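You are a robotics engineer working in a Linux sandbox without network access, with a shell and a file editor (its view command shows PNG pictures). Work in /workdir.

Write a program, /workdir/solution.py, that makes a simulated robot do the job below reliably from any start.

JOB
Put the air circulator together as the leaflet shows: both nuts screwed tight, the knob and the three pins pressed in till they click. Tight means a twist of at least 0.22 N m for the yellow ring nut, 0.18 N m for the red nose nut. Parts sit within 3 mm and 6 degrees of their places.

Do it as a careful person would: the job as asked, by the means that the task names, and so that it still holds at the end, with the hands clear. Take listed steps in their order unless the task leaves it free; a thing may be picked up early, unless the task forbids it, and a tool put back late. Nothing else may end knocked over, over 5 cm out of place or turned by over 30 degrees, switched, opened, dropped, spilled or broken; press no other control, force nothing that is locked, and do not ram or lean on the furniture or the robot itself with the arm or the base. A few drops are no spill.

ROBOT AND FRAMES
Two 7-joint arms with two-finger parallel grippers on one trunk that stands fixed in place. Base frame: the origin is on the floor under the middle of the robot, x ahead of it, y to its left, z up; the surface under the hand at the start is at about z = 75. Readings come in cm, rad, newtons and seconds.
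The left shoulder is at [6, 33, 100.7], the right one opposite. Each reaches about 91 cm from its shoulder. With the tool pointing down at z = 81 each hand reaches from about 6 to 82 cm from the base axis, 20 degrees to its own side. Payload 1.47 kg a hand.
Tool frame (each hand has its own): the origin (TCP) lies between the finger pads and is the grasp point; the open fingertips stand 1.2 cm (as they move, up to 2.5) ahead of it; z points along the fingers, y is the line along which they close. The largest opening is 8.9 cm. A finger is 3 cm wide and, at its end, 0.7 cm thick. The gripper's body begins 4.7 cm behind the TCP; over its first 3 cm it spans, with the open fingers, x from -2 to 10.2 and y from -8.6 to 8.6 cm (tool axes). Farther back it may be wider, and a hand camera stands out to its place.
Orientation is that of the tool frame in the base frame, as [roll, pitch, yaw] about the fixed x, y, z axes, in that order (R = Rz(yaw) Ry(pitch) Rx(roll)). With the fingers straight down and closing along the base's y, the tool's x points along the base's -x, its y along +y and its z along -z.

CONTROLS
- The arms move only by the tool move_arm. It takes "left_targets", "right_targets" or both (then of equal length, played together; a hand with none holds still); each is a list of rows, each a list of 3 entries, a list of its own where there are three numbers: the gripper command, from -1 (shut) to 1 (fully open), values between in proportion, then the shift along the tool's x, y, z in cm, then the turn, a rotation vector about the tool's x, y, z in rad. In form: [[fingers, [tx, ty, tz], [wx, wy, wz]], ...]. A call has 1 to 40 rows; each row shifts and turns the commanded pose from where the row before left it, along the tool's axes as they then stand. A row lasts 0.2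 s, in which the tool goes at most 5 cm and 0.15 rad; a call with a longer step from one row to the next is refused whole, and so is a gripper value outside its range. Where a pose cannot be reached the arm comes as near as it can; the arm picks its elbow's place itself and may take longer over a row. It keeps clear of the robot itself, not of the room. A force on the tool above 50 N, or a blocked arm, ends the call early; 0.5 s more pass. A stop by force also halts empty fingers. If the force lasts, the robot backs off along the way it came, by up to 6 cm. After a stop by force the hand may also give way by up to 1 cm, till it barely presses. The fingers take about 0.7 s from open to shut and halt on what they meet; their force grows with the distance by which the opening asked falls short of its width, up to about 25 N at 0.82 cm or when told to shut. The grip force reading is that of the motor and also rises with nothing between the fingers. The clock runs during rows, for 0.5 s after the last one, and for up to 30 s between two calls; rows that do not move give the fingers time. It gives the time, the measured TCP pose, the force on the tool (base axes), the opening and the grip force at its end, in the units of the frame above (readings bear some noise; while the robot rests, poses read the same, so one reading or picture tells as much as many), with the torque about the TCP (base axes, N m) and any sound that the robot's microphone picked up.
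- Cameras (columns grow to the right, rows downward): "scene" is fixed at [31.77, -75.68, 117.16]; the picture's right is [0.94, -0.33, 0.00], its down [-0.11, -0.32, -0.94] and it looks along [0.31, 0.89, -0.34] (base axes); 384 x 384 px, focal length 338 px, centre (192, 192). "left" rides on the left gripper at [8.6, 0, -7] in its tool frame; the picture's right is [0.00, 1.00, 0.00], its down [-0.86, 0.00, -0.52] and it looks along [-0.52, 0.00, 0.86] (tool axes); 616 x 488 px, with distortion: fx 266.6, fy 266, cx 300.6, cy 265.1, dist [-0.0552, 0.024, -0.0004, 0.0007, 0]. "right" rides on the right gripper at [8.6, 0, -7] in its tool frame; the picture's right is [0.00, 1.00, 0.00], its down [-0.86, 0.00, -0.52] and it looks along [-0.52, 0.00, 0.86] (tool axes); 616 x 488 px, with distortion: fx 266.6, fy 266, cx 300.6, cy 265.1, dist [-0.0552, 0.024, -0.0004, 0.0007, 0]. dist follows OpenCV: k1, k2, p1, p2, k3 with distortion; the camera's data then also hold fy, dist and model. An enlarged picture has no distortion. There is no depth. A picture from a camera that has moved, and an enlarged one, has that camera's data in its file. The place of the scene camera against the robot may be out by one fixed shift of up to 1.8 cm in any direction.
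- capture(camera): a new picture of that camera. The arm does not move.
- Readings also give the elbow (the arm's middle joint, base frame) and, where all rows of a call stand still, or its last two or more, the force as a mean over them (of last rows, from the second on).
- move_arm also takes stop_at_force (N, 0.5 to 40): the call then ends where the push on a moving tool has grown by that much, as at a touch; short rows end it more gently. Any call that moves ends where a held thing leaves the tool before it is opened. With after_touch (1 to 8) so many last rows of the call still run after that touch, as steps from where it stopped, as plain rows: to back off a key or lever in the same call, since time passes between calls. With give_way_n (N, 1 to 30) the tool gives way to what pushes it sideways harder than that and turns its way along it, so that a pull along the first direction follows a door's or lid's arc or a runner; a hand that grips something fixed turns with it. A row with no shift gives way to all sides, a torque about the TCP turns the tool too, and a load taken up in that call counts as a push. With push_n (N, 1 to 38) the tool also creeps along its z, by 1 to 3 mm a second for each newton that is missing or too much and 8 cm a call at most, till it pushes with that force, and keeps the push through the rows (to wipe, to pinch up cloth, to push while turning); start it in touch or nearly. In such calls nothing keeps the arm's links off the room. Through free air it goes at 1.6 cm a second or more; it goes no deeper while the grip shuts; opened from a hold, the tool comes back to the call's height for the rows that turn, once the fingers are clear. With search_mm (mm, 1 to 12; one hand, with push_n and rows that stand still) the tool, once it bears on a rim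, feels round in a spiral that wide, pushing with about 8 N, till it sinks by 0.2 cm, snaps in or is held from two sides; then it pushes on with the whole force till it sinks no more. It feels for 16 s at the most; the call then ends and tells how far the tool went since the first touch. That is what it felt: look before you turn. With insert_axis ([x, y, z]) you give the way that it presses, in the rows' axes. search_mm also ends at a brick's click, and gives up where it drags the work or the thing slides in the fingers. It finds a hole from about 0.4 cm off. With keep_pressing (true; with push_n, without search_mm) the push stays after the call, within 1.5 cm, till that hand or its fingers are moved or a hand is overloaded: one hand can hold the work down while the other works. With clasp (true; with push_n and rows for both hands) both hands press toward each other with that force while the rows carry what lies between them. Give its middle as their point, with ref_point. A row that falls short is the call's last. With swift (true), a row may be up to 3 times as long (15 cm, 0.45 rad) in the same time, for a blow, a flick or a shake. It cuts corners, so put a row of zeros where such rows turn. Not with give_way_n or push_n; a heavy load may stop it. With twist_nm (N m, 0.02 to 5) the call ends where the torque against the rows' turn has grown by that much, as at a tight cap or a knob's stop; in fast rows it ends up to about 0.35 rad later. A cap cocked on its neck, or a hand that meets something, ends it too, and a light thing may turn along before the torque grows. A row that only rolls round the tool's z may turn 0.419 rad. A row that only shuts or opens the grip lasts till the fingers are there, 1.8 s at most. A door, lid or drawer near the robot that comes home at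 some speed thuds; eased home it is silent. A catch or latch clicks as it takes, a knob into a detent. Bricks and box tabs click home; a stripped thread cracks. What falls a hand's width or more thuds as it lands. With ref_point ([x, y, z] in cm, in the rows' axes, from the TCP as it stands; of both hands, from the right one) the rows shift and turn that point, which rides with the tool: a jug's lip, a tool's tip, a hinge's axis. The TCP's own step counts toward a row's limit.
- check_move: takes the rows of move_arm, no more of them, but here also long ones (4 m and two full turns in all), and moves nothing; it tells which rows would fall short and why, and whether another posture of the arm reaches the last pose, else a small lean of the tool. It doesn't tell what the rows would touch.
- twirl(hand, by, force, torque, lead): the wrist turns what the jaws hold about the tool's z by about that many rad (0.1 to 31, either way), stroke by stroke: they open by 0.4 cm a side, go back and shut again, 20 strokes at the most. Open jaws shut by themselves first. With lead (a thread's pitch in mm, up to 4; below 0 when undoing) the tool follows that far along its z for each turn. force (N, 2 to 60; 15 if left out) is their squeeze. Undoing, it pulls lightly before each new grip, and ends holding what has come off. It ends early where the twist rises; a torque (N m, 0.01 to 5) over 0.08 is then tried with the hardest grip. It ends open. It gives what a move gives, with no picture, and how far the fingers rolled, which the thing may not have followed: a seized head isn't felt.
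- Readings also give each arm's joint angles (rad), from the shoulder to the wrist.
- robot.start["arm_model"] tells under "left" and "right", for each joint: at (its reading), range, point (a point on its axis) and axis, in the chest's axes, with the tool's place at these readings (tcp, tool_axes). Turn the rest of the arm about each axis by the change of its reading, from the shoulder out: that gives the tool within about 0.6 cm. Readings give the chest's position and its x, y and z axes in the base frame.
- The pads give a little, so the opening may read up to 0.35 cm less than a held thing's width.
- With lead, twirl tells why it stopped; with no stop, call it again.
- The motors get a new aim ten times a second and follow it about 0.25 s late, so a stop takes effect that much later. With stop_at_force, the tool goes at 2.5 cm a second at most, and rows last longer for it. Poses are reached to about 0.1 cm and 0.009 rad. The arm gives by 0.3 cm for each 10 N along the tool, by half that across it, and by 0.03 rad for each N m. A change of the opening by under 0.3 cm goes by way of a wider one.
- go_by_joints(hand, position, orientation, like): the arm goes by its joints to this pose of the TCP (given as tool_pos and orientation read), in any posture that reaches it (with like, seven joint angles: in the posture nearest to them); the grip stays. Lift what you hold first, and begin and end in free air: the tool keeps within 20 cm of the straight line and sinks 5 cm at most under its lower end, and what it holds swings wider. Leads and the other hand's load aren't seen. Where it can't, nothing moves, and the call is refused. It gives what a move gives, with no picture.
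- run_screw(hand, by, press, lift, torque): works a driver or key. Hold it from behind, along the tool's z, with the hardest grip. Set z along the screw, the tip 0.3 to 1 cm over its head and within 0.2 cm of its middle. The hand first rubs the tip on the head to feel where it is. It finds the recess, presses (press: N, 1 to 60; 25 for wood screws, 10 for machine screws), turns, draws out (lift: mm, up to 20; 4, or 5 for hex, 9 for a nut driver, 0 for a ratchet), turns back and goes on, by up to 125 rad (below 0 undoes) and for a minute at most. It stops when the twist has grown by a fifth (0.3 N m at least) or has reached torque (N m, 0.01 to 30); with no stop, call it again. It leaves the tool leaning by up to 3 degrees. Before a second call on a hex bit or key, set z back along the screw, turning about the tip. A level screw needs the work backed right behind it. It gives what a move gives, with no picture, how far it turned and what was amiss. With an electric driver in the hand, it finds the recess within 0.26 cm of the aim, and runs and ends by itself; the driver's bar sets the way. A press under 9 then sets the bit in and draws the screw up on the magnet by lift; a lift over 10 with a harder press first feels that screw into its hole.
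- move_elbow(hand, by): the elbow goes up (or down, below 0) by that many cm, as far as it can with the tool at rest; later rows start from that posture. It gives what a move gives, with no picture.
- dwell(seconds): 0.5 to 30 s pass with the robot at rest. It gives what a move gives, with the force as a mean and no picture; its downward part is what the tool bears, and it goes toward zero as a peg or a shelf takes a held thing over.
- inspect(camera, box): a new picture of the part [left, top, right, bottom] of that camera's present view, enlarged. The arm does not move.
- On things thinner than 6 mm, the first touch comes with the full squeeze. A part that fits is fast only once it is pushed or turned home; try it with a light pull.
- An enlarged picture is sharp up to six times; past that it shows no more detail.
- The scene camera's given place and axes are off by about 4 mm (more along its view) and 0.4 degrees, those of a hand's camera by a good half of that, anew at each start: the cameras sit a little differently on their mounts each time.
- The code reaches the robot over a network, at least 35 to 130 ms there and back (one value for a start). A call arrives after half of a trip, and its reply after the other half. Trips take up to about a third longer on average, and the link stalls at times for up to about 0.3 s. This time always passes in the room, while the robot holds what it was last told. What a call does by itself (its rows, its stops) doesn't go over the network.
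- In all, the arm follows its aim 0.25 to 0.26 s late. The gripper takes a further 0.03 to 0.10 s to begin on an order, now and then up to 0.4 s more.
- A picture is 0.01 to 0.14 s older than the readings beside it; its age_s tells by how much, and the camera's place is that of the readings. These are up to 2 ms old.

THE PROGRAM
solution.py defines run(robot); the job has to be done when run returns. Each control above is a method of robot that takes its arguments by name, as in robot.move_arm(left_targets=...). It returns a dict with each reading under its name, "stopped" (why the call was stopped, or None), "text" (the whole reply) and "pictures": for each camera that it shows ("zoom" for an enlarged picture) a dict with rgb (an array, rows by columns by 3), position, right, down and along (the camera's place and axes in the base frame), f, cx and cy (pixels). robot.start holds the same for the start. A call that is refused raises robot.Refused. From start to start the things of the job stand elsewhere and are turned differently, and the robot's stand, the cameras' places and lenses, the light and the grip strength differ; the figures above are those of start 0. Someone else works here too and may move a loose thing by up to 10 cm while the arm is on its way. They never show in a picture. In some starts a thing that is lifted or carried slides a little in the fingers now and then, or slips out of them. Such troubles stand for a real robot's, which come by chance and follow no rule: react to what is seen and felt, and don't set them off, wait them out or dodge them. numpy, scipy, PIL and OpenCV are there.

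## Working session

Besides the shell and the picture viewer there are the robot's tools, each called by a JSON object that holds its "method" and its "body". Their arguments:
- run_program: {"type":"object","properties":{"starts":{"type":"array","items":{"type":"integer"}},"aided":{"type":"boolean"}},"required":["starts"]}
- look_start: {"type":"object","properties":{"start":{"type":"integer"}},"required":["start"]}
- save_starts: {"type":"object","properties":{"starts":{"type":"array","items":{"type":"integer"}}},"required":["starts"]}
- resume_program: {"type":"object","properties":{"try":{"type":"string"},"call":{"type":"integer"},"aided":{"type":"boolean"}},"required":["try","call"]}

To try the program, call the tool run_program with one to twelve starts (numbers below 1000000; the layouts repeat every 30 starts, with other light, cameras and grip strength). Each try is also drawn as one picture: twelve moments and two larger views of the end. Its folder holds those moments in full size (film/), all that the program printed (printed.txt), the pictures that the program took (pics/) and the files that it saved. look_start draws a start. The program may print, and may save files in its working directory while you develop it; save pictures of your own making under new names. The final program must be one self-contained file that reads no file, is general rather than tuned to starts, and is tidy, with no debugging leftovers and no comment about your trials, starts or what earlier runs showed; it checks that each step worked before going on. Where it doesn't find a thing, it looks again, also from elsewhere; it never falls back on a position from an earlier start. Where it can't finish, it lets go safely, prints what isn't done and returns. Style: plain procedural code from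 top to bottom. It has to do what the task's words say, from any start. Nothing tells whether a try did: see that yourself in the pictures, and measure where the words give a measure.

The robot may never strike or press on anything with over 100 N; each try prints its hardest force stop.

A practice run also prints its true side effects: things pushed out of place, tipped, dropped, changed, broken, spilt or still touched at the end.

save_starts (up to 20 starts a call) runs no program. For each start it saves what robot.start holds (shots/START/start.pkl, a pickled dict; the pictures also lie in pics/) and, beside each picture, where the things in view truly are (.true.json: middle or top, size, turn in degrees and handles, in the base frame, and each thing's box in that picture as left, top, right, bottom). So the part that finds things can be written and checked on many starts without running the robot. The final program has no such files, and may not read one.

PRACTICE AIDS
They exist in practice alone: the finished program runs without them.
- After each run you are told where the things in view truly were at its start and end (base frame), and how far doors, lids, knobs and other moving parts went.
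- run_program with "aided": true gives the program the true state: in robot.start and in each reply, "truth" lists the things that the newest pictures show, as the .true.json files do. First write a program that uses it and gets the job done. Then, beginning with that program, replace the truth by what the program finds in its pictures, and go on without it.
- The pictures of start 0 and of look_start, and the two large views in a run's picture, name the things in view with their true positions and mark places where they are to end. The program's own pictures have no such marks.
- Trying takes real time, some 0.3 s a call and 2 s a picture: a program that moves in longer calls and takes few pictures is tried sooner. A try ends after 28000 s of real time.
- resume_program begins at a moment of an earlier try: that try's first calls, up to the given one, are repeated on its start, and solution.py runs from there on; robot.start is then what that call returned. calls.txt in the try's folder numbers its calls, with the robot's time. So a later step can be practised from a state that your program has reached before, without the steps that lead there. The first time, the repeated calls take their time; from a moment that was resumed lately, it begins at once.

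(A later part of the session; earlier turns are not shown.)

```bash
cd /workdir; sed -n 420,900p dev/main.py
```

```text
        p[1:-1, :2] += excess * unit(world['shoulders'][hand][:2] - p[1:-1, :2])
        needed = p[:, 2] + clearance(hand, (p, R), balls)[1]
        p[:, 2] = (needed - 1.5 * np.maximum(abs(np.subtract.outer(range(len(p)), range(len(p)))) - 1, 0)).max(1)
        p[[0, -1], 2] = needed[[0, -1]]
    return list(zip(p, R)) + [goal]


def reachable(hand, goals, balls):
    """Asks the robot whether its joints can follow the routes to one or two goals in a row."""
    poses = [tool(hand)]
    for start, goal in zip([None, *goals], goals):
        leg = route(hand, goal, balls, start)
        poses += [leg[k] for k in np.linspace(0, len(leg) - 1, min(len(leg), 20)).round().astype(int)]
    rows = [[world['fingers'][hand], (R.T @ (q - p)).tolist(), rotvec(R.T @ Q).tolist()]
            for (p, R), (q, Q) in zip(poses, poses[1:])]
    return 'every row is in reach' in call('check_move', **{hand + '_targets': rows}).get('text', '')


def travel(hand, goal, load=()):
    """Takes the hand, with the balls of its load, through free air to the goal; tells whether it arrived."""
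    balls = np.vstack([gripper(max(reading(hand, 'grip_width'), 4.45 * (world['fingers'][hand] + 1))), *load])
    for attempt in range(4):
        if attempt == 2 and glide(hand, route(hand, station(hand, *REST), balls)):
            take_rest_posture(hand)
        if not glide(hand, route(hand, goal, balls)):
            return False
        if norm(tool(hand)[0] - goal[0]) < 0.6 and norm(rotvec(goal[1].T @ tool(hand)[1])) < 0.05:
            return True
    return False


def take_rest_posture(hand):
    p, R = station(hand, *REST)
    call('go_by_joints', hand=hand, position=p.tolist(), orientation=Rotation.from_matrix(R).as_euler('xyz').tolist(),
         like=REST_POSTURE)


def park(*hands):
    for hand in hands:
        rest = station(hand, *REST)
        if norm(tool(hand)[0] - rest[0]) > 1:
            travel(hand, rest)
        if abs(reading(hand, 'joint angles')[0] - REST_POSTURE[0]) > 0.45:
            take_rest_posture(hand)
        if reading(hand, 'grip_width') < 8.5:
            work_fingers(hand, 8.9)


def make_way(hand):
    park(*[other for other in SIDES if other != hand])


# ---------------------------------------------------------------- pictures

def tones(rgb):
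    logs = np.log(rgb.astype(np.float32) + 8)
    return np.stack([logs[..., 0] - logs[..., 1], logs[..., 2] - logs[..., 1], 0.4 * logs.mean(-1)], -1)


def sample(image, pixels):
    pixels = pixels.astype(np.float32)
    return cv2.remap(image, pixels[..., 0], pixels[..., 1], cv2.INTER_LINEAR, borderMode=cv2.BORDER_REPLICATE)


def project(view, points):
    rays = (points - view['eye']) @ view['axes'].T @ view['lens'].T
    return rays[..., :2] / np.maximum(rays[..., 2:], 0.1)


def cover(mask, view, points):
    cv2.fillConvexPoly(mask, cv2.convexHull(np.round(project(view, points)).astype(np.int32)), 1)


def remount(view):
    """Moves the camera of the view from its given place to where it really sits on the hand."""
    error = compose(compose(view['tool'], world['mount error'][view['hand']]), inverse(view['tool']))
    view.update(eye=carry(error, view['eye']), axes=view['axes'] @ error[1].T)


def make_view(hand, picture):
    """A picture without distortion, with its camera and a mask of what the hand hides."""
    lens = np.array([[picture['f'], 0, picture['cx'] - 0.5],
                     [0, picture.get('fy', picture['f']), picture['cy'] - 0.5], [0, 0, 1]])
    rgb = cv2.undistort(picture['rgb'], lens, np.array(picture['dist'])) if 'dist' in picture else picture['rgb']
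    pose = tool(hand)
    view = dict(hand=hand, tool=pose, rgb=rgb, tones=tones(rgb), lens=lens, hidden=np.zeros(rgb.shape[:2], np.uint8),
                eye=np.array(picture['position']),
                axes=Rotation.from_matrix([picture['right'], picture['down'], picture['along']]).as_matrix())
    remount(view)
    width = reading(hand, 'grip_width')
    half, end = width / 2, fingertip(width)
    far = 1.5 if world['fingers'][hand] == -1 else -1.6
    finger = np.array([(x, y, z) for x, y in ((1.6, half), (far, half), (1.6, half + 1.4), (-1.6, half + 1.4))
                       for z in (end + 0.1, end - 4)] + [knuckle(width) + [1, 0.5, 0.5]])
    body = [(x, y, -4.7) for x in (-2, 3.6) for y in (-7, 7)]
    for points in (finger, finger * [1, -1, 1], body):
        cover(view['hidden'], view, carry(pose, points))
    return view


def wide_view(hand):
    return make_view(hand, call('capture', camera=hand)['pictures'][hand])


def close_view(hand, point, radius):
    """An enlarged picture of the ball of this radius around the point."""
    camera = world['cameras'][hand]
    local = carry(inverse(tool(hand)), point)
    half = radius * camera['lens'][0, 0] / ((local - camera['eye']) @ camera['axes'][2]) * np.array([1.26, 1])
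    size = np.array(camera['size'])
    half = np.clip(half, size / 12, size / 2)
    middle = np.clip(project(camera, local), half, size - half)
    box = np.round(np.r_[middle - half, middle + half]).astype(int).tolist()
    return make_view(hand, call('inspect', camera=hand, box=box)['pictures']['zoom'])


def look_from_two_sides(point, distance, *balls):
    """For each ball (middle, radius), enlarged pictures from two directions that meet at the point."""
    hand = nearest_hand(point)
    camera = world['cameras'][hand]
    sight = unit(camera['axes'][2] - 0.15 * camera['axes'][1])
    azimuth, lean = np.mgrid[-1.25:1.3:0.25, 0:1.1:0.15].reshape(2, -1)
    R = leaning(bearing(hand, point) + azimuth, lean)
    p = point - R @ (camera['eye'] + distance * sight)
    ray = [(*camera['eye'] + (distance - short) * sight, 0) for short in (10, 14)]
    sights = R @ sight
    cost = awkwardness(hand, (p, R), np.vstack([gripper(8.9) + [0, 0, 0, 1], ray]))
    cost += 4 * np.maximum(np.arccos(-sights[:, 2]) - 0.4, 0)
    pairs = np.add.outer(cost, cost) + 6 * abs(np.arccos(np.clip(sights @ sights.T, -1, 1)) - 0.65)
    pairs += 0.3 * world['chance'].random(pairs.shape)
    views = [[] for _ in balls]
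    if np.isfinite(pairs.min()):
        make_way(hand)
        set_fingers(hand, 8.9)
        for k in np.unravel_index(pairs.argmin(), pairs.shape):
            if travel(hand, (p[k], R[k])):
                for found, ball in zip(views, balls):
                    found.append(close_view(hand, *ball))
    return views


# ---------------------------------------------------------------- fitting a model to the edges in pictures

def silhouette(points, view, count):
    pixels = project(view, points)
    hull = cv2.convexHull(pixels.astype(np.float32), returnPoints=False)[:, 0]
    hull = np.r_[hull, hull[0]]
    way = np.r_[0, np.cumsum(norm(np.diff(pixels[hull], axis=0), axis=1))]
    before, at, after = (np.stack([np.interp((np.arange(count) / count + ahead) % 1 * way[-1], way, points[hull, k])
                                   for k in range(3)], 1) for ahead in (-0.01, 0, 0.01))
    return np.c_[at, unit(after - before)]


def outline(model, pose, view):
    """The model's edges that this view should show."""
    edges = [np.zeros((0, 6))]
    above = (view['eye'] - pose[0]) @ pose[1][:, 2]
    for lines in model['lines'] if above > model['middle'] + 1 else model.get('under', []) if above < -1 else []:
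        edges.append(np.c_[carry(pose, lines[:, :3]), lines[:, 3:] @ pose[1].T])
    behind = np.zeros_like(view['hidden'])
    for points, count in model.get('solids', []):
        rim = silhouette(carry(pose, points), view, count)
        edges.append(rim[sample(behind, project(view, rim[None, :, :3]))[0] == 0])
        cover(behind, view, rim[:, :3])
    edges = np.vstack(edges)
    pixels = project(view, edges[:, :3])
    inside = (pixels > 3).all(1) & (pixels < np.array(behind.shape[::-1]) - 4).all(1)
    return edges[inside][view['hidden'][tuple(pixels[inside].astype(int).T[::-1])] == 0]


def scan_edges(view, edges, pivot, reach):
    """Scans across each edge. Gives how a change of pose moves the edge, and the strength and place of what is met."""
    if len(edges) == 0:
        return np.zeros((0, 8)), np.zeros((0, len(SCAN))), np.zeros((0, len(SCAN)))
    points = edges[:, :3]
    pixels = project(view, points)
    tangent = unit(project(view, points + 0.01 * edges[:, 3:]) - pixels)
    normal = tangent[:, ::-1] * [1, -1]
    length = max(5, reach * view['lens'][0, 0] / np.median((points - view['eye']) @ view['axes'][2]))
    moves = list(np.eye(3)) + [np.cross(axis, points - pivot) for axis in np.eye(3)] + list(view['axes'][:2])
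    slopes = np.stack([((project(view, points + move / 1000) - pixels) * normal).sum(1) for move in moves], 1)
    blur = max(0.7, length / 25)
    image = cv2.GaussianBlur(view['tones'], (0, 0), blur)
    at = pixels[:, None] + length * SCAN[:, None] * normal[:, None]
    a, b, c, d = (sample(image, at + max(1.2, blur) * (i * normal + j * tangent)[:, None])
                  for j in (-1.5, 1.5) for i in (-1, 1))
    across, along = norm(b + d - a - c, axis=2) / 2, norm(c + d - a - b, axis=2) / 3
    before, after = np.roll(across, 1, 1), np.roll(across, -1, 1)
    peak = (across > before) & (across >= after) & (abs(SCAN) < 1)
    sharp = np.maximum(across - 1.5 * along, 0)
    place = SCAN + 0.025 * (after - before) / np.maximum(2 * across - before - after, 1e-6) * peak
    return slopes * 1000 / length, peak * sharp ** 2 / (sharp ** 2 + 0.035 ** 2), place


def best_step(slopes, strength, gone):
    """Searches at random for the change of pose that lays the most edges on lines in the pictures."""
    chance = np.random.default_rng(0)
    ridges = (strength[:, None] * np.exp(-(np.subtract.outer(SCAN, SCAN) / 0.11) ** 2)).max(2)
    step, width = 0 * gone, np.minimum(1, 0.35 / (np.sqrt((slopes ** 2).mean(0)) + 1e-6))
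    for _ in range(4):
        tries = step + width * chance.normal(size=(1200, len(step)))
        hits = ridges[np.arange(len(slopes)), np.clip(np.round(20 * (tries @ slopes.T + 1)).astype(int), 0, 40)]
        best = tries[np.argsort(0.5 * ((gone + tries) ** 2).sum(1) - 60 * hits.mean(1))[:15]]
        step, width = best[:4].mean(0), 0.7 * best.std(0) + 0.2 * width
    return step


def fit(name, pose, views, spread, reach):
    """Refines a pose, coarse to fine, and gives it with the share of edges that were found.

    spread tells how far the pose may be off along and about its own axes, reach how far an edge may be off.
    Where there are several views, they also tell how far the camera's aim is off.
    """
    model = MODELS[name]
    p, R = pose
    basis = block_diag(R, R, np.eye(2)) * np.r_[spread, [AIM_ERROR * (len(views) > 1)] * 2]
    gone = np.zeros(8)
    for reach in [r for r in reach / 1.8 ** np.arange(8) if r > 0.1] + [0.1, 0.1]:
        pivot = p + model['middle'] * R[:, 2]
        aimed = [dict(view, eye=view['eye'] - basis[6:] @ gone @ view['axes'][:2]) for view in views]
        scans = [scan_edges(view, outline(model, (p, R), view), pivot, reach) for view in aimed]
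        if sum(len(scan[0]) for scan in scans) < 12:
            return pose, 0.
        slopes, strength, place = (np.vstack(column) for column in zip(*scans))
        slopes = slopes @ basis
        step = best_step(slopes, strength, gone) if reach > 0.1 else 0 * gone
        for soft in (0.2, 0.15, 0.15):
            votes = strength * np.exp(-((place - (slopes @ step)[:, None]) / soft) ** 2 / 2)
            weighted = slopes.T * votes.max(1) * 40 / len(slopes) / soft ** 2
            step = np.linalg.solve(weighted @ slopes + np.eye(8),
                                   weighted @ place[np.arange(len(slopes)), votes.argmax(1)] - gone)
        gone += step
        R = turn(basis[3:6] @ step) @ R
        p = pivot + basis[:3] @ step - model['middle'] * R[:, 2]
    return (p, R), float((strength * np.exp(-(place / 0.35) ** 2)).max(1).mean())


def best_fit(name, middles, rotations, views, spread, reach):
    starts = [(middle - MODELS[name]['middle'] * R[:, 2], R) for middle in middles for R in rotations]
    return max((fit(name, start, views, spread, reach) for start in starts), key=lambda result: result[1])


def camera_of(view):
    """The camera of the view in the frame of the tool."""
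    return dict(eye=carry(inverse(view['tool']), view['eye']), axes=view['axes'] @ view['tool'][1], lens=view['lens'],
                size=view['hidden'].shape[::-1])


def calibrate(hand, views):
    """Finds where the camera really sits from the open fingers, which are the same in all the views."""
    fingers = dict(camera_of(views[0]), tones=tones(np.percentile([view['rgb'] for view in views], 75, axis=0)),
                   hidden=np.zeros_like(views[0]['hidden']))
    shifts = np.mgrid[-0.3:0.4:0.3, -0.3:0.4:0.3, -0.7:0.8:0.7].reshape(3, -1).T @ TO_CAMERA.T
    (shift, R), score = best_fit('fingers', shifts, [TO_CAMERA], [fingers], [0.25, 0.25, 0.4, 0, 0, 0.008], 0.6)
    if score > 0.5:
        world['mount error'][hand] = inverse((shift, R @ TO_CAMERA.T))
    for view in views:
        remount(view)
    world['cameras'][hand] = camera_of(views[0])
    seen = np.vstack([view['tones'][:290:4, ::4].reshape(-1, 3) for view in views])
    greenish = seen[(seen[:, 0] < -0.14) & (seen[:, 1] < 0.05) & (seen[:, 2] > 1.55)]
    world['green'][hand] = np.median(greenish if len(greenish) else seen, 0)


# ---------------------------------------------------------------- charting the table by colour

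def paint(view):
    """For each colour, the mask of the pixels that are nearest to one of its shades."""
    if 'paint' not in view:
        seen = cv2.GaussianBlur(view['tones'], (0, 0), 0.7) - world['green'][view['hand']]
        nearest = np.argmin([np.min([((seen - np.float32(shade)) ** 2).sum(-1) for shade in shades], 0)
                             for shades in COLOURS.values()], 0)
        view['paint'] = {colour: nearest == k for k, colour in enumerate(COLOURS)}
    return view['paint']


def flatten(view, images, height):
    """The images of a view as they fall on a level plane over the board, with zeros where it shows nothing."""
    pixels = project(view, np.insert(GRID, 2, world['level'] + height, axis=2)).astype(np.float32)
    return np.array([cv2.remap(np.float32(image * (1 - view['hidden'])), pixels, None, cv2.INTER_NEAREST)
                     for image in images])


def chart(views, height):
    """For each colour, the share of the views that show it at each cell of a level plane over the board."""
    counts = sum(flatten(view, paint(view).values(), height) for view in views)
    return dict(zip(COLOURS, counts / np.maximum(counts.sum(0), 1)))


def disc(outer, inner=-1):
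    cells = int(outer / CELL) + 1
    r = CELL * np.hypot(*np.mgrid[-cells:cells + 1, -cells:cells + 1])
    return ((r <= outer) & (r > inner)).astype(np.uint8)


def around(layer, outer, inner=-1):
    return cv2.filter2D(layer, -1, disc(outer, inner) / disc(outer, inner).sum())


def opened(mask, radius):
    return cv2.morphologyEx(mask.astype(np.uint8), cv2.MORPH_OPEN, disc(radius))


def closed(mask, radius):
    return cv2.morphologyEx(mask.astype(np.uint8), cv2.MORPH_CLOSE, disc(radius))


def distance_from(mask):
    return CELL * cv2.distanceTransform((mask == 0).astype(np.uint8), cv2.DIST_L2, cv2.DIST_MASK_PRECISE)


def boxed(mask, count):
    """The rectangles around that many of the largest patches of the mask."""
    patches, _ = cv2.findContours(mask, cv2.RETR_EXTERNAL, cv2.CHAIN_APPROX_SIMPLE)
    filled = np.zeros_like(mask)
    for patch in sorted(patches, key=cv2.contourArea)[-count:]:
        cv2.fillConvexPoly(filled, np.round(cv2.boxPoints(cv2.minAreaRect(patch))).astype(np.int32), 1)
    return filled


def peaks(score, apart, count):
    """Up to that many points on the board where the score is highest, with their scores."""
    score, found = score.copy(), []
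    while len(found) < count and score.max() > 0.15:
        near = norm(GRID - GRID[np.unravel_index(score.argmax(), score.shape)], axis=2) < apart
        weights = np.maximum(score - 0.8 * score.max(), 0) * near
        found.append((np.r_[np.tensordot(weights, GRID, 2) / weights.sum(), world['level']], score.max()))
        score[near] = 0
    return found


def chart_room(views):
    """Finds the board, the pin rack on it and the tall things beside it; tells whether there is a board."""
    colours = chart(views, 0)
    mat = boxed(opened(colours['green'] > 0.3, 0.8), 1)
    if not mat.any():
        return False
    off_mat = distance_from(mat)
    table = GRID[..., 0] > GRID[mat > 0][:, 0].min() - 1.5
    tall = distance_from(closed(opened((colours['pale'] > 0.6) & (off_mat > 2) & table, 1.6), 8))
    colours = chart(views, 1.2)
    wooden = (colours['rack'] + colours['wood'] + colours['floor'] > 0.55) & (distance_from(1 - mat) > 0.5)
    rack = boxed(opened(closed(opened(wooden, 0.3), 0.6), 1), 3)
    world['mat'] = mat
    world['zone'] = (off_mat < 16) & table & (tall > 2.5)
    world['areas'] = [(0 * off_mat, -BOARD_THICKNESS), (np.maximum(off_mat - 1.3, 0), 0),
                      (np.maximum(distance_from(rack) - 0.35, 0), 1.3), (np.maximum(tall - 0.7, 0), 22)]
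    return True


def chart_base(views):
    """A rough pose of the base from its black foot and the tongue that carries the knob, or None."""
    black = chart(views, 0.7)['black']
    for point, _ in peaks((around(black, 9.5, 4) - around(black, 12, 10.5)) * world['zone'], 15, 1):
        yaws = np.radians(np.arange(-180, 180, 3))
        tongue = around(chart(views, 1.8)['black'], 2.6)[cell(point + yawed(yaws) @ STEM)]
        return point, yawed(yaws[np.argmax(tongue + 0.15 * np.cos(yaws))])
    return None


def chart_parts(views):
    """Notes where the parts that are still to be fitted seem to lie, and gives all such places, likeliest first."""
    for view in views:
        for x, y, _, outer, top in fan_tubes(world['base']):
            cover(view['hidden'], view, lathe((outer + 0.3, top - 1.5), (outer + 0.3, top + 0.3)) + [x, y, 0])
    low, mid, high = (chart(views, height) for height in (0.7, 1.6, 4.8))
    scores = {
        'impeller': 1.5 * around(mid['blue'], 7),
        'rear guard': (around(high['pale'], 9.1, 8.4) + around(low['pale'], 3, 1.5)) / 2 - around(high['pale'], 12, 10),
        'front guard': (around(low['black'], 9.1, 8.2) - around(low['black'], 11, 9.6)
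                        + around(high['pale'] + high['black'] / 2, 2) - around(high['pale'], 4.5, 3)) / 2,
        'ring nut': around(low['yellow'], 2.3, 1.4) - around(low['yellow'], 4.5, 3.2),
        'nose nut': around(mid['red'], 1.3) - around(mid['red'], 3.5, 2.6),
        'knob': np.max([around(at['pale'] + at['black'] / 2, 1.3) - 2.5 * around(at['pale'] + at['black'], 3.3, 2.4)
                        for at in (low, mid)], 0),
        'pin': around(mid['orange'], 0.75) - around(mid['orange'] + mid['red'] + mid['yellow'], 2.2, 1.6),
    }
    free = world['zone'] & (norm(GRID - world['base'][0][:2], axis=2) > 7)
    world['loose'], places = [], {}
    for name, score in scores.items():
        wanted = [step[0] for step in world['to do']].count(name)
        if wanted:
            doubt = sum(norm(GRID - p[:2], axis=2) < PARTS[other]['size'] + 1 for other, p in world['loose'])
            places[name] = peaks(score * free / (1 + 2 * doubt), 2 * PARTS[name]['size'] + 0.3, wanted + 2)
            world['loose'] += [(name, point) for point, _ in places[name][:wanted]]
    return places


def locate(name, views, heights):
    """The points at these heights where all the views show a spot like this small part, likeliest first."""
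    size, colour = PARTS[name]['size'] / CELL, SMALL[name][0]
    images = [paint(view)[colour] if colour else 4 * (view['tones'][..., 2] - world['green'][view['hand']][2])
              for view in views]
    spots, points = [], []
    for height in heights if views else []:
        layers = [flatten(view, [image], height)[0] for view, image in zip(views, images)]
        score = np.min([gaussian_filter(flat, 0.55 * size) - gaussian_filter(flat, 1.3 * size) for flat in layers], 0)
        spots += [(point + height * UP, value) for point, value in peaks(1.5 * score, 3, 6)]
    for point, _ in sorted(spots, key=lambda spot: -spot[1]):
        if all(norm((point - other)[:2]) > 2 for other in points):
            points.append(point)
    return points


def survey(stations):
    """Wide pictures of each hand from its resting place and from these stations."""
    park(*SIDES)
    views = []
    for hand in SIDES:
        for place in stations:
            glide(hand, [station(hand, *place)])
            views.append(wide_view(hand))
        if stations:
            glide(hand, [station(hand, *REST)])
        views.append(wide_view(hand))
    return views


# ---------------------------------------------------------------- finding the fan and the parts

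def fitted(name):
    return next((compose(world['base'], pose) for other, pose in world['fitted'] if other == name), None)


def view_fan(bare, *balls):
    """Pictures of the whole fan, and of each of the balls."""
    point, radius = ((-3.5, 0, 7), 14) if bare else ((0, 0, 13), 12.5)
    point = carry(world['base'], point)
    return look_from_two_sides(point, 2 * radius - 2, (point, radius), *balls)


def track_fan(views):
    """Measures where the fan now stands, by its base or its uppermost guard; tells whether it was found."""
    base = world['base']
    guard = next((name for name in GUARDS[::-1] if fitted(name)), None)
    if guard:
        pose, score = fit(guard, fitted(guard), views, [0.5, 0.5, 0.05, 0.003, 0.003, 0.05], 1.2)
        p, R = compose(pose, compose(inverse(fitted(guard)), base))
    else:
        (p, R), score = best_fit('base', [carry(base, 4 * UP)], base[1] @ yawed([-0.08, 0, 0.08]), views,
                                 [0.6, 0.6, 0.3, 0, 0, 0.06], 1.4)
    if score < 0.42:
        return False
    if not world['fitted'] and abs(p[2] - world['level']) > 0.4:
        world['level'] = p[2]
    world['base'] = np.r_[p[:2], world['level']], yawed(heading(R))
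    return True


def look_at_fan(*balls):
    """Finds the fan where it was, or else anew; gives pictures of it and of the balls, or None."""
    for attempt in range(3):
        if attempt == 2:
            world['base'] = chart_base(survey(SECOND_SURVEY)) or world['base']
        views = view_fan(not fitted('rear guard'), *balls)
        if track_fan(views[0]):
            return views
    return None


def levelled(name, pose):
    """Sets a pose squarely on the board or the table, standing or lying, where it is that close.

    A round part is also spun about its axis so that its y is level.
    """
    part = PARTS[name]
    band = np.mean(part['band'])
    middle, R = carry(pose, band * UP), pose[1]
    azimuth = heading(R) if name in GUARDS else np.arctan2(R[1, 2], R[0, 2])
    for lean, height in ((0, band), (np.pi / 2, part['width'] / 2), (np.pi, part['height'] - band)):
        for level in (world['level'], world['level'] - BOARD_THICKNESS):
            if -0.35 < middle[2] - height - level < 0.55 and abs(tilt(R) - lean) < 0.11:
                R = yawed(azimuth) @ turn([0, lean, 0])
                return np.r_[middle[:2], level + height] - band * R[:, 2], R
    return pose if name in GUARDS else (pose[0], yawed(azimuth) @ turn([0, tilt(R), 0]))


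def right_way_round(name, pose, views):
    """The pose, turned end for end if the marks of the part's foot (a bore or a tip) show at the other end."""
    turned = carry(pose, sum(PARTS[name]['band']) * UP), pose[1] @ FLIP
    own, other = (fit(name + ' foot', end, views, [0.15, 0.15, 0.15, 0.03, 0.03, 0], 0.4)[1] for end in (pose, turned))
```

```bash
cd /workdir; sed -n 900,1436p dev/main.py
```

```text
    own, other = (fit(name + ' foot', end, views, [0.15, 0.15, 0.15, 0.03, 0.03, 0], 0.4)[1] for end in (pose, turned))
    return fit(name, turned, views, [0.2, 0.2, 0.2, 0.05, 0.05, 0], 0.5)[0] if other > max(own, 0.45) else pose


def fit_guard(name, middle, views, R=UPRIGHT):
    """Fits the round body of a guard, then spins it till its ears are found too; gives the pose and the worse score."""
    pose, _ = best_fit(name, [middle], R @ yawed(SPINS[:8]), views, [0.6, 0.6, 0.4, 0.04, 0.04, 0.02], 1.4)
    pose, ears = best_fit(name + ' ears', [carry(pose, MODELS[name]['middle'] * UP)], pose[1] @ yawed(SPINS / 3), views,
                          [0.05, 0.05, 0.05, 0, 0, 0.04], 0.7)
    R = min(pose[1] @ yawed(SPINS[::8]), key=lambda third: abs(heading(world['base'][1].T @ third)))
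    pose, score = fit(name, (pose[0], R), views, [0.3, 0.3, 0.3, 0.03, 0.03, 0.02], 0.5)
    return pose, min(score, ears)


def fit_round_part(name, middle, views):
    """Fits a part as standing upright and, where that doesn't suit the pictures, in any other way it may lie."""
    spread = [0.6, 0.6, 0.6, 0.15, 0.15, 0]
    pose, score = best_fit(name, [middle], [UPRIGHT], views, spread, 1.4)
    if score < 0.55 or tilt(pose[1]) > 0.1:
        rotations, middles = [UPRIGHT, *yawed(SPINS[::4]) @ turn([0, 0.4, 0])], [middle]
        if name in SMALL:
            rotations += [*yawed(SPINS[::2]) @ turn([0, np.pi / 2, 0])]
            spots = locate(name, views, middle[2] - world['level'] + np.arange(-2.5, 2, 0.4))
            middles += sorted(spots, key=lambda spot: norm(spot - middle))[:1]
        pose, score = best_fit(name, middles, rotations, views, spread, 1.4)
    return right_way_round(name, pose, views) if name in SMALL else pose, score


def find_aslant(name, middle, views):
    """The pose of a large part that may lie aslant and well aside of this place, found by its hub, or None."""
    if name in SMALL:
        return None
    hub = (MODELS[name + ' hub']['middle'] - MODELS[name]['middle']) * UP
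    middles = middle + hub + np.mgrid[-6:7:2, -6:7:2, 0:4:2.5].reshape(3, -1).T
    pose, score = best_fit(name + ' hub', middles, [UPRIGHT], views, [0.7, 0.7, 0.8, 0.2, 0.2, 0], 1.4)
    if score > 0.55 and name in GUARDS:
        centre = carry(pose, hub + MODELS[name]['middle'] * UP)
        pose, _ = max((best_fit(name, [centre - R @ hub], [R], views, [0.3, 0.3, 0.3, 0.1, 0.1, 0.02], 1.4)
                       for R in pose[1] @ turn([ZERO, *yawed(SPINS[::4]) @ [0.15, 0, 0]])), key=lambda found: found[1])
        pose, score = fit_guard(name, carry(pose, MODELS[name]['middle'] * UP), views, pose[1])
        return levelled(name, pose) if score > 0.4 else None
    return levelled(name, pose) if score > 0.55 else None


def measure_part(name, middle):
    """The pose of the part whose middle is about here, or None."""
    size = PARTS[name]['size']
    views, = look_from_two_sides(middle, 19 + 0.9 * size, (middle, max(size, 1.5) + 2))
    pose, score = (fit_guard if name in GUARDS else fit_round_part)(name, middle, views)
    return levelled(name, pose) if score > 0.45 else find_aslant(name, middle, views)


def places_on_board(name, near, attempt, stations):
    """Where to look for the middle of a part. Of several pins, one on the side of the given point comes first."""
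    places = chart_parts(survey(stations))[name]
    likely = [point for point, score in places[:len(world['to do'])] if score > 0.55 * places[0][1]]
    likely = sorted(likely, key=lambda point: span(nearest_hand(near), point)) if name == 'pin' else likely[:1]
    likely = likely[attempt // 4:] + likely[:attempt // 4] + [point for point, _ in places[len(likely):]][:1]
    middles, world['put down'] = world['put down'], []
    return middles + [point + MODELS[name]['middle'] * UP for point in likely]


def places_on_fan(name):
    """Where to look for the middle of a small part that has fallen on the fan or close beside it."""
    if name not in SMALL:
        return []
    taken = [carry(world['base'], pose[0]) for other, pose in world['fitted'] if other == name]
    points = locate(name, view_fan(True)[0], np.arange(0.7, 17 if world['fitted'] else 5, 0.6))
    return [point for point in points if norm((point - world['base'][0])[:2]) < 17
            and all(norm(point - 2 * UP - other) > 1.5 for other in taken)][:3]


def places_to_look(name, near, attempt):
    """Yields the places seen from where the hands rest, and only if those don't do, the ones seen from more sides."""
    for stations in ([], SURVEY + SECOND_SURVEY):
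        yield from places_on_board(name, near, attempt, stations)
        yield from places_on_fan(name)


def find_part(name, near, attempt):
    """The pose of a loose part of this kind, or None."""
    for middle in places_to_look(name, near, attempt):
        pose = measure_part(name, middle)
        if pose:
            world['loose'] = [(other, p) for other, p in world['loose']
                              if other != name or name == 'pin' and norm((p - middle)[:2]) > 1.5]
            return pose
    return None


def seat_of(name, ear):
    """The pose in which the part is let go; a nut is then screwed further down."""
    height = PARTS[name]['seat']
    rear, front = fitted('rear guard'), fitted('front guard')
    if name == 'pin':
        lower = carry(rear, EARS[ear])
        upper = min(carry(front, EARS), key=lambda hole: norm(hole - lower))
        between = upper if fitted('pin') else (upper + lower) / 2
        return np.r_[between[:2], upper[2] + height], UPRIGHT
    if name == 'front guard':
        return rear[0] + height * UP, yawed(heading(rear[1]))
    return carry(world['base'], height * UP + STEM * (name == 'knob')), world['base'][1]


def free_spot(name):
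    """A clear place on the board, if possible within easy reach of both hands."""
    points = np.insert(GRID, 2, 0, axis=2)
    room = np.min([distance for distance, top in obstacles(points) if top > world['level'] + 0.1], 0)
    room = np.minimum(room, distance_from(1 - world['mat']) + 0.3 * PARTS[name]['size'] + 2) - PARTS[name]['size']
    far = np.maximum(span('left', points), span('right', points))
    score = np.minimum(room, 8) - 5 * np.maximum(3 - room, 0) - 0.25 * np.maximum(far - 60, 0)
    return np.r_[GRID[np.unravel_index(score.argmax(), score.shape)], world['level']], UPRIGHT


# ---------------------------------------------------------------- choosing a grip

def grip_at(corner, lean, width):
    """The tool pose that has the lowest corner of the fingertips at this point."""
    R = leaning(0, lean)
    return np.array(corner, float) - R @ [np.copysign(1.5, -lean - 1e-9), 0, fingertip(width)], R


def spun(grips, costs):
    """The grips and their costs at each spin about the axis of the part."""
    return compose((ZERO, yawed(SPINS)[:, None]), grips), np.tile(costs, (len(SPINS), 1))


def fitting_grips(name):
    """Tool poses in the frame of the part that suit its seat, with a cost for each."""
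    part = PARTS[name]
    grips, costs = [], []
    for lean in np.radians([0, 15, 22, 30, 38, 46, 55, -15, -25, -35, -45]):
        sin, cos = abs(np.sin(lean)), np.cos(lean)
        for floor in part['floors']:
            for inset in (0.35, 0.6, 1, 1.5, 1.8, 2.4):
                low = max(floor + inset * sin / cos, part['band'][0])
                high = min(part['band'][1], floor + (3 - inset * cos) / (sin + 1e-9))
                rise = (low + high) / 2 - floor
                across, deep = inset * cos + rise * sin, rise * cos - inset * sin
                if high - low > 0.6:
                    for rim in {-part.get('rim', 0), part.get('rim', 0)}:
                        grips.append(grip_at((np.copysign(inset, -lean - 1e-9), rim, floor), lean, part['width']))
                        costs.append(0.7 / (high - low) + 0.3 / min(across, 3 - across, deep)
                                     + 0.15 * abs(across - 1.5) + 0.4 * (lean < 0))
    grips, costs = spun([np.array(column) for column in zip(*grips)], costs)
    if 'rim' in part:
        between_ears = np.cos(3 * np.arctan2(grips[0][..., 1], grips[0][..., 0])) < -0.95
        costs[~between_ears] = np.inf
    return grips, costs


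def carrying_grips(name, skew):
    """Tool poses from all round a small part, good enough to carry it and turn it over, with a cost for each.

    With a skew, the fingers meet the part at that angle and turn it square as they shut.
    """
    part = PARTS[name]
    lean, across, deep = np.reshape(np.meshgrid(range(5, 360, 10), np.linspace(-1, 1, 5), [0.3, 0.55, 0.8]), (3, -1))
    R = leaning(0, np.radians(lean)) @ yawed(skew)
    p = carry((np.mean(part['band']) * UP, R), np.c_[across, 0 * deep, deep - fingertip(part['width'])])
    return spun((p, R), 0.6 / deep + 0.6 / (1.5 - abs(across)))


def grip_cost(hand, poses, balls, lift):
    lean = np.arccos(np.clip(-poses[1][..., 2, 2], -1, 1))
    return awkwardness(hand, poses, balls, lift) + 0.6 * lean + 12 * np.maximum(lean - 0.7, 0) ** 2


def plan_moves(name, pose, goals, grips, costs):
    """The ways (hand, grip, goal) of taking the part from its pose to one of the goals, the best first.

    A goal may be spun about its axis, that of a guard by thirds. Grips already tried at this place make way for others.
    """
    part = PARTS[name]
    turns = np.arange(0, len(SPINS), len(SPINS) // 3 if name in GUARDS else 1)
    starts = compose(pose, grips)
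    for place, side in world['tried']:
        if norm(place - pose[0]) < 2:
            costs = costs + 1.5 * (starts[1][..., 1] @ side) ** 10 + 0.3 * world['chance'].random(costs.shape)
    plans = []
    for hand in SIDES:
        take = costs + grip_cost(hand, starts, gripper(part['width'] + 1.8, 1.8), 4)
        for goal in goals if np.isfinite(take.min()) else []:
            put = grip_cost(hand, compose(goal, grips), gripper(part['width'] + 0.9), part['hover'])
            for spin in turns:
                total = take + np.roll(put, -spin, 0) + tilt(goal[1]) * (3.5 + tilt(goal[1]))
                turned = goal[0], goal[1] @ yawed(SPINS[spin])
                plans += [(total[k], (hand, (grips[0][k], grips[1][k]), turned))
                          for k in enumerate(total.argmin(1)) if np.isfinite(total[k])]
    return [plan for _, plan in sorted(plans, key=lambda entry: entry[0])]


def plan_move(name, pose, goals, grips, costs):
    """The best way of taking the part to one of the goals, if possible one that the joints follow at once, or None."""
    part = PARTS[name]
    plans = plan_moves(name, pose, goals, grips, costs)
    if not plans:
        return None
    refused = []
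    for hand, grip, goal in plans:
        ends = [compose(pose, grip), compose(goal, grip)]
        turning = np.array([R for _, R in ends])
        if len(refused) < 12 and all(other != hand or norm(turning - failed) > 0.9 for other, failed in refused):
            make_way(hand)
            if reachable(hand, ends, gripper(part['width'] + 1.8)):
                break
            refused.append((hand, turning))
    else:
        hand, grip, goal = plans[0]
    world['tried'].append((pose[0], compose(pose, grip)[1][:, 1]))
    return hand, grip, goal


# ---------------------------------------------------------------- handling a part

def load_of(name, held):
    size = PARTS[name]['size']
    return [(*carry(held, size * UP), size)]


def measure_in_hand(hand, name, held):
    """The pose of the part in the tool frame, in case it slid, or None if it isn't seen there."""
    pose = compose(tool(hand), held)
    size = PARTS[name]['size']
    view = close_view(hand, carry(pose, MODELS[name]['middle'] * UP), 3 if name == 'impeller' else size + 1.4)
    side = pose[1].T @ tool(hand)[1][:, 1]
    square = yawed(np.arctan2(-side[0], side[1]) * (name not in GUARDS))
    spread = [0.25, 0.25, 0.25, 0.06, 0.06, 0.03] if name in GUARDS else [0.2, 0.03, 0.2, 0.015, 0.05, 0]
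    for wide in (1, 3):
        (p, R), score = fit(name, (pose[0], pose[1] @ square), [view], wide * np.array(spread), 0.6 * wide)
        if score > 0.4:
            R, sight = R @ square.T, unit(p - view['eye'])
            if name not in GUARDS and norm(p - pose[0]) < 0.4 and norm(rotvec(R @ pose[1].T)) < 0.07:
                # It hasn't slid, so the grip tells its distance and tilt better than one picture does.
                p, R = p - 0.7 * sight * ((p - pose[0]) @ sight), turn(rotvec(R @ pose[1].T) / 2) @ pose[1]
            return compose(inverse(tool(hand)), (p, R))
    return None


def sight_collar(hand, held):
    """The pose of the rear guard in the tool frame, measured against the collar of the shaft that its hub surrounds."""
    view = close_view(hand, carry(world['base'], MODELS['collar']['middle'] * UP), 4.5)
    (seen, _), collar_score = fit('collar', world['base'], [view], [0.2, 0.2, 0, 0, 0, 0], 0.5)
    view['eye'] = view['eye'] + world['base'][0] - seen
    pose = compose(tool(hand), held)
    (p, _), score = fit('rear guard', pose, [view], [0.2, 0.2, 0.12, 0.01, 0.01, 0], 0.5)
    return compose(inverse(tool(hand)), (p, pose[1])) if min(score, collar_score) > 0.35 else held


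def pick_up(hand, name, pose, grip):
    """Takes the part and lifts it a little; gives its pose in the tool frame, or None with the hand empty and clear."""
    part = PARTS[name]
    p, R = compose(pose, grip)
    away = 3.5 * unit(UP - R[2, 1] * R[:, 1])
    make_way(hand)
    set_fingers(hand, part['width'] + 1.8)
    if not travel(hand, (p + away, R)):
        return None
    view = close_view(hand, carry(pose, MODELS[name]['middle'] * UP), 3 if name == 'impeller' else part['size'] + 1.4)
    seen, score = fit(name, pose, [view], [*0.15 - 0.13 * pose[1][2] ** 2, 0.003, 0.003, 0.005 * (name in GUARDS)], 0.5)
    if score < 0.35:
        return None
    pose = np.r_[seen[0][:2], pose[0][2]], pose[1]
    goal = compose(pose, grip)
    if settle(hand, (goal[0] + away, R), within=0.15):
        settle(hand, goal, within=0.1)
    if norm(tool(hand)[0] - goal[0]) < 0.4:
        work_fingers(hand, 0)
        if holds(hand, part['width']):
            held = inverse(grip)[0] + [1, 0, 1] * (carry(inverse(tool(hand)), pose[0]) - inverse(grip)[0]), grip[1].T
            if feel(hand, 1.5 * UP, 9) and holds(hand, part['width']):
                return held
    let_go(hand, part['width'] + 1.8, away)
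    return None


def let_go(hand, width, away):
    work_fingers(hand, width)
    feel(hand, away, 12)


def press(hand, force, search):
    down = (-tool(hand)[1].T @ UP).tolist()
    options = dict(search_mm=search) if search else {}
    play(hand, [(ZERO, ZERO)] * 5, push_n=force, insert_axis=down, **options)


def bring_over(hand, name, held, seat, hover):
    """Carries the part to that height over the seat and measures it there; gives its pose in the hand, or None."""
    if not travel(hand, compose(raised(seat, hover), inverse(held)), load_of(name, held)):
        return None
    return measure_in_hand(hand, name, held) if holds(hand, PARTS[name]['width']) else None


def height_over(hand, held, seat):
    return carry(tool(hand), held[0])[2] - seat[0][2]


def insert(hand, name, held, seat):
    """Fits the held part to its seat by touch. Tells whether it went home; if not, it is lifted clear again."""
    part = PARTS[name]
    for attempt in range(3):
        held = bring_over(hand, name, held, seat, part['hover'])
        if not held:
            return False
        heard = world['clicks']
        entry = seat[0] + np.r_[world['chance'].normal(size=2) * 0.06 * attempt, part['entry'] + 0.35], seat[1]
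        free = settle(hand, compose(entry, inverse(held)), held[0])
        if free and name == 'rear guard':
            held = sight_collar(hand, held)
            free = settle(hand, compose(entry, inverse(held)), held[0])
        touched = not (free and feel(hand, -(height_over(hand, held, seat) + 0.7) * UP, 3))
        for search in part['searches'] if touched else ():
            left, clicked = height_over(hand, held, seat), world['clicks'] > heard
            if left < part['entry'] + 0.3 and (left > 0.25 or 'snaps' in part and not clicked):
                press(hand, part['push'], 0 if clicked else search)
        left, caught = height_over(hand, held, seat), world['clicks'] > heard or 'snaps' not in part
        if touched and caught and holds(hand, part['width']) and left < part['slack']:
            return True
        feel(hand, (part['hover'] - left) * UP, 12)
    return False


def set_down(hand, name, held, spot):
    """Leaves the held part on the board in this pose, turned as suits the arm; if it lies, best top to the robot."""
    part = PARTS[name]
    turned = yawed(SPINS) @ spot[1]
    poses = compose((spot[0] + 0.5 * UP, turned), inverse(held))
    balls = gripper(part['width'] + 0.9)
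    cost = grip_cost(hand, poses, balls, 2.5) + turned[:, 0, 2]
    if holds(hand, part['width']):
        spins = [k for k in np.argsort(cost) if np.isfinite(cost[k])]
        spot = spot[0], next((turned[k] for k in spins if reachable(hand, [(poses[0][k], poses[1][k])], balls)),
                             turned[spins[0]] if spins else compose(tool(hand), held)[1])
        held = bring_over(hand, name, held, spot, 3) or held
    if holds(hand, part['width']):
        settle(hand, compose(raised(spot, 0.6), inverse(held)), held[0], within=0.2)
        feel(hand, -(height_over(hand, held, spot) + 1.5) * UP, 2)
        world['put down'] = [carry(compose(tool(hand), held), MODELS[name]['middle'] * UP)]
    let_go(hand, part['width'] + 1.8, 4 * UP)


def move_aside(name, pose):
    """Puts a part on a clear spot, where either hand can take it, as nearly upright as one grip allows."""
    part = PARTS[name]
    goals = [free_spot(name)]
    for lean in SMALL[name][1] if name in SMALL else ():
        height = part['size'] * np.sin(lean) + max(-part['height'] * np.cos(lean), 0) + 0.4
        goals += [(goals[0][0] + height * UP, yawed(azimuth) @ turn([0, lean, 0])) for azimuth in SPINS[::4]]
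    choices = [carrying_grips(name, skew) for skew in (0, 0.3, -0.3, 0.6, -0.6)] if name in SMALL else []
    for grips in choices or [fitting_grips(name)]:
        plan = plan_move(name, pose, goals, *grips)
        if plan:
            hand, grip, goal = plan
            held = pick_up(hand, name, pose, grip)
            if held:
                set_down(hand, name, held, goal)
            return


def tighten(name, seat):
    """Screws the nut down if it is seen to sit on its thread; tells whether it reached its twist."""
    part = PARTS[name]
    hand = nearest_hand(seat[0])
    grip = (part['floors'][0] + 0.1 + fingertip(part['width'])) * UP
    R = leaning(bearing(hand, seat[0]), 0)
    make_way(hand)
    set_fingers(hand, part['width'] + 1.8)
    if not travel(hand, (seat[0] + grip + 3 * UP, R)):
        return False
    view = close_view(hand, seat[0] + UP, part['size'] + 1.4)
    (p, upright), score = fit(name, seat, [view], [0.08, 0.08, 0.3, 0.05, 0.05, 0], 0.9)
    if score < 0.35 or tilt(upright) > 0.12 or p[2] > seat[0][2] + 0.4:
        return False
    p, tight = np.r_[(p + seat[0])[:2] / 2, min(p[2], seat[0][2])] + grip, False
    if settle(hand, (p, R)):
        for _ in range(6):
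            why = call('twirl', hand=hand, by=31, force=15, lead=1.25, torque=part['twist'])['stopped'] or ''
            set_fingers(hand, float(reading(hand, 'grip_width')))
            (_, _, z), R = tool(hand)
            tight = 'torque asked for' in why
            if tight or 'nothing' in why or z < seat[0][2] + grip[2] - part['thread'] - 0.4:
                break
            settle(hand, (np.r_[p[:2], z], leaning(heading(R), 0)), within=0.08)
    let_go(hand, part['width'] + 2.2, 2.5 * UP)
    return tight


def draw_fan_nearer():
    """Pulls the base by its tongue as far as a hand needs to stand upright over the shaft."""
    base = world['base']
    hand = nearest_hand(base[0])
    shifts = np.outer(np.arange(0, 4.3, 0.1), -base[1][:, 0])
    shift = shifts[np.argmin(abs(span(hand, base[0] + shifts) - UPRIGHT_REACH + 0.3))]
    if span(hand, base[0]) < UPRIGHT_REACH + 0.3:
        return True
    for name, point in list(world['loose']):
        if any(np.hypot(x - point[0], y - point[1]) < outer + PARTS[name]['size'] + 0.7 and name in SMALL
               for x, y, _, outer, _ in fan_tubes((base[0] + shift, base[1]))):
            pose = measure_part(name, point + MODELS[name]['middle'] * UP)
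            if pose:
                world['loose'] = [thing for thing in world['loose'] if thing[1] is not point]
                move_aside(name, pose)
                chart_parts(survey([]))
    leans = np.radians([0, 15, 25, 35])
    grips = [compose(base, compose((STEM, yawed(spin)), grip_at((-1.5 * np.cos(lean) ** 4, 0, 0.4), lean, 6.4)))
             for spin in (0, np.pi) for lean in leans]
    p, R = (np.array(column) for column in zip(*grips))
    cost = awkwardness(hand, (p, R), gripper(8.9), 4) + np.tile(leans, 2)
    goal = grips[cost.argmin()]
    make_way(hand)
    set_fingers(hand, 8.9)
    if np.isfinite(cost.min()) and travel(hand, raised(goal, 3.5)):
        if settle(hand, goal, within=0.15):
            work_fingers(hand, 0)
            if holds(hand, 6.45):
                glide(hand, [(goal[0] + shift + 0.5 * unit(shift), goal[1])], step=0.4)
                moved = tool(hand)[0] - goal[0]
                world['base'] = base[0] + moved * [1, 1, 0], base[1]
        let_go(hand, 8.9, 4 * UP)
    return look_at_fan() is not None


# ---------------------------------------------------------------- the job

def inspect_seat(name, ear, firm):
    """Gives the pose of the part on its seat, or None if it isn't there, and whether it sits. If so, it is noted."""
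    part = PARTS[name]
    ball = seat_of(name, ear)[0] + MODELS[name]['middle'] * UP, min(part['size'], 2.3) + 2
    views = view_fan(False) if name in GUARDS else look_at_fan(ball)
    if not views:
        return None, False
    seat = raised(seat_of(name, ear), -part.get('thread', 0))
    if name in GUARDS:
        (p, R), score = fit_guard(name, ball[0], views[-1])
    else:
        (p, R), score = fit(name, seat, views[-1], [0.15, 0.15, 0.5, 0.08, 0.08, 0], 1.2)
    if score < (0.35 if firm else 0.52):
        aslant = find_aslant(name, ball[0], views[0])
        if name in GUARDS and not aslant:
            look_at_fan()
        return aslant, False
    sits = (firm and -0.5 < p[2] - seat[0][2] < (0.5 if 'snaps' in part else 0.33) and norm((p - seat[0])[:2]) < 0.5
            and tilt(R) < (0.025 if name in GUARDS else 0.12)
            and abs(heading(seat[1].T @ R)) < (0.025 if name == 'front guard' else 0.06))
    if sits:
        if name == 'rear guard':
            world['base'] = np.r_[p[:2], world['level']], world['base'][1]
        world['fitted'].append((name, compose(inverse(world['base']), (np.r_[p[:2], seat[0][2]], yawed(heading(R))))))
    return (p, R), sits


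def take_to_seat(name, ear, pose):
    """Takes the part from this pose to its seat; tells whether it went home, or None if it was never on its way."""
    part = PARTS[name]
    plan = (name == 'pin' or tilt(pose[1]) < 0.6) and plan_move(name, pose, [seat_of(name, ear)], *fitting_grips(name))
    if not plan:
        move_aside(name, pose)
        return None
    hand, grip, seat = plan
    held = pick_up(hand, name, pose, grip)
    if not held:
        return None
    home = insert(hand, name, held, seat)
    if home:
        let_go(hand, part['width'] + 0.9, part['hover'] * UP)
    else:
        set_down(hand, name, held, free_spot(name))
    return home


def fit_part(name, ear):
    """One step of the leaflet; tells whether the part is seen to sit."""
    nut = 'twist' in PARTS[name]
    pose, home, threaded = None, False, False
    world['tried'], world['put down'], world['clicks'] = [], [], 0
    for attempt in range(ATTEMPTS):
        seat = seat_of(name, ear)
        if not threaded:
            pose = pose or find_part(name, seat[0], attempt)
            if pose and tilt(pose[1]) > 0.6 and world['to do'] == STEPS[-2:]:
                # A pin that has fallen over is easier to bring to a near ear, so the far one waits.
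                world['to do'].reverse()
                name, ear = world['to do'][0]
                seat = seat_of(name, ear)
            outcome = pose and take_to_seat(name, ear, pose)
            if outcome is None and pose and not home:
                pose = None
                continue
            home = home if outcome is None else outcome
        world['loose'].append((name, seat[0]))
        firm = (home or threaded) and tighten(name, seat) if nut else home or world['clicks'] > 0
        pose, sits = inspect_seat(name, ear, firm)
        world['loose'] = [thing for thing in world['loose'] if thing[1] is not seat[0]]
        if sits:
            return True
        threaded = nut and pose is not None and tilt(pose[1]) < 0.12 and pose[0][2] < seat[0][2] + 0.3
    return False


def get_bearings():
    """Rests both arms, calibrates their cameras and finds the board and the base; tells whether that worked."""
    for hand in SIDES:
        take_rest_posture(hand)
    views = survey(SURVEY)
    for hand in SIDES:
        calibrate(hand, [view for view in views if view['hand'] == hand])
    for again in (False, True):
        views += survey(SECOND_SURVEY) if again else []
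        base = chart_room(views) and chart_base(views)
        if base:
            world['base'] = base
            chart_parts(views)
            return look_at_fan() is not None
    return False


def run(robot):
    start = robot.start
    world.clear()
    world.update({
        'robot': robot, 'readings': start, 'chance': np.random.default_rng(0),
        'shoulders': {hand: np.add(start['chest position'], start['arm_model'][hand]['point'][0]) for hand in SIDES},
        'fingers': dict.fromkeys(SIDES, 1.), 'mount error': dict.fromkeys(SIDES, (ZERO, UPRIGHT)), 'cameras': {},
        'green': {}, 'level': 75 + BOARD_THICKNESS, 'clicks': 0, 'tried': [], 'put down': [], 'loose': [], 'fitted': [],
        'to do': list(STEPS)})
    ready = get_bearings()
    while ready and world['to do'] and fit_part(*world['to do'][0]):
        name, _ = world['to do'].pop(0)
        if name == 'knob':
            ready = draw_fan_nearer()
    if 'base' in world:
        park(*SIDES)
    if world['to do']:
        print('Not fitted:', ', '.join(name for name, _ in world['to do']))
    else:
        print('The air circulator is assembled.')
```

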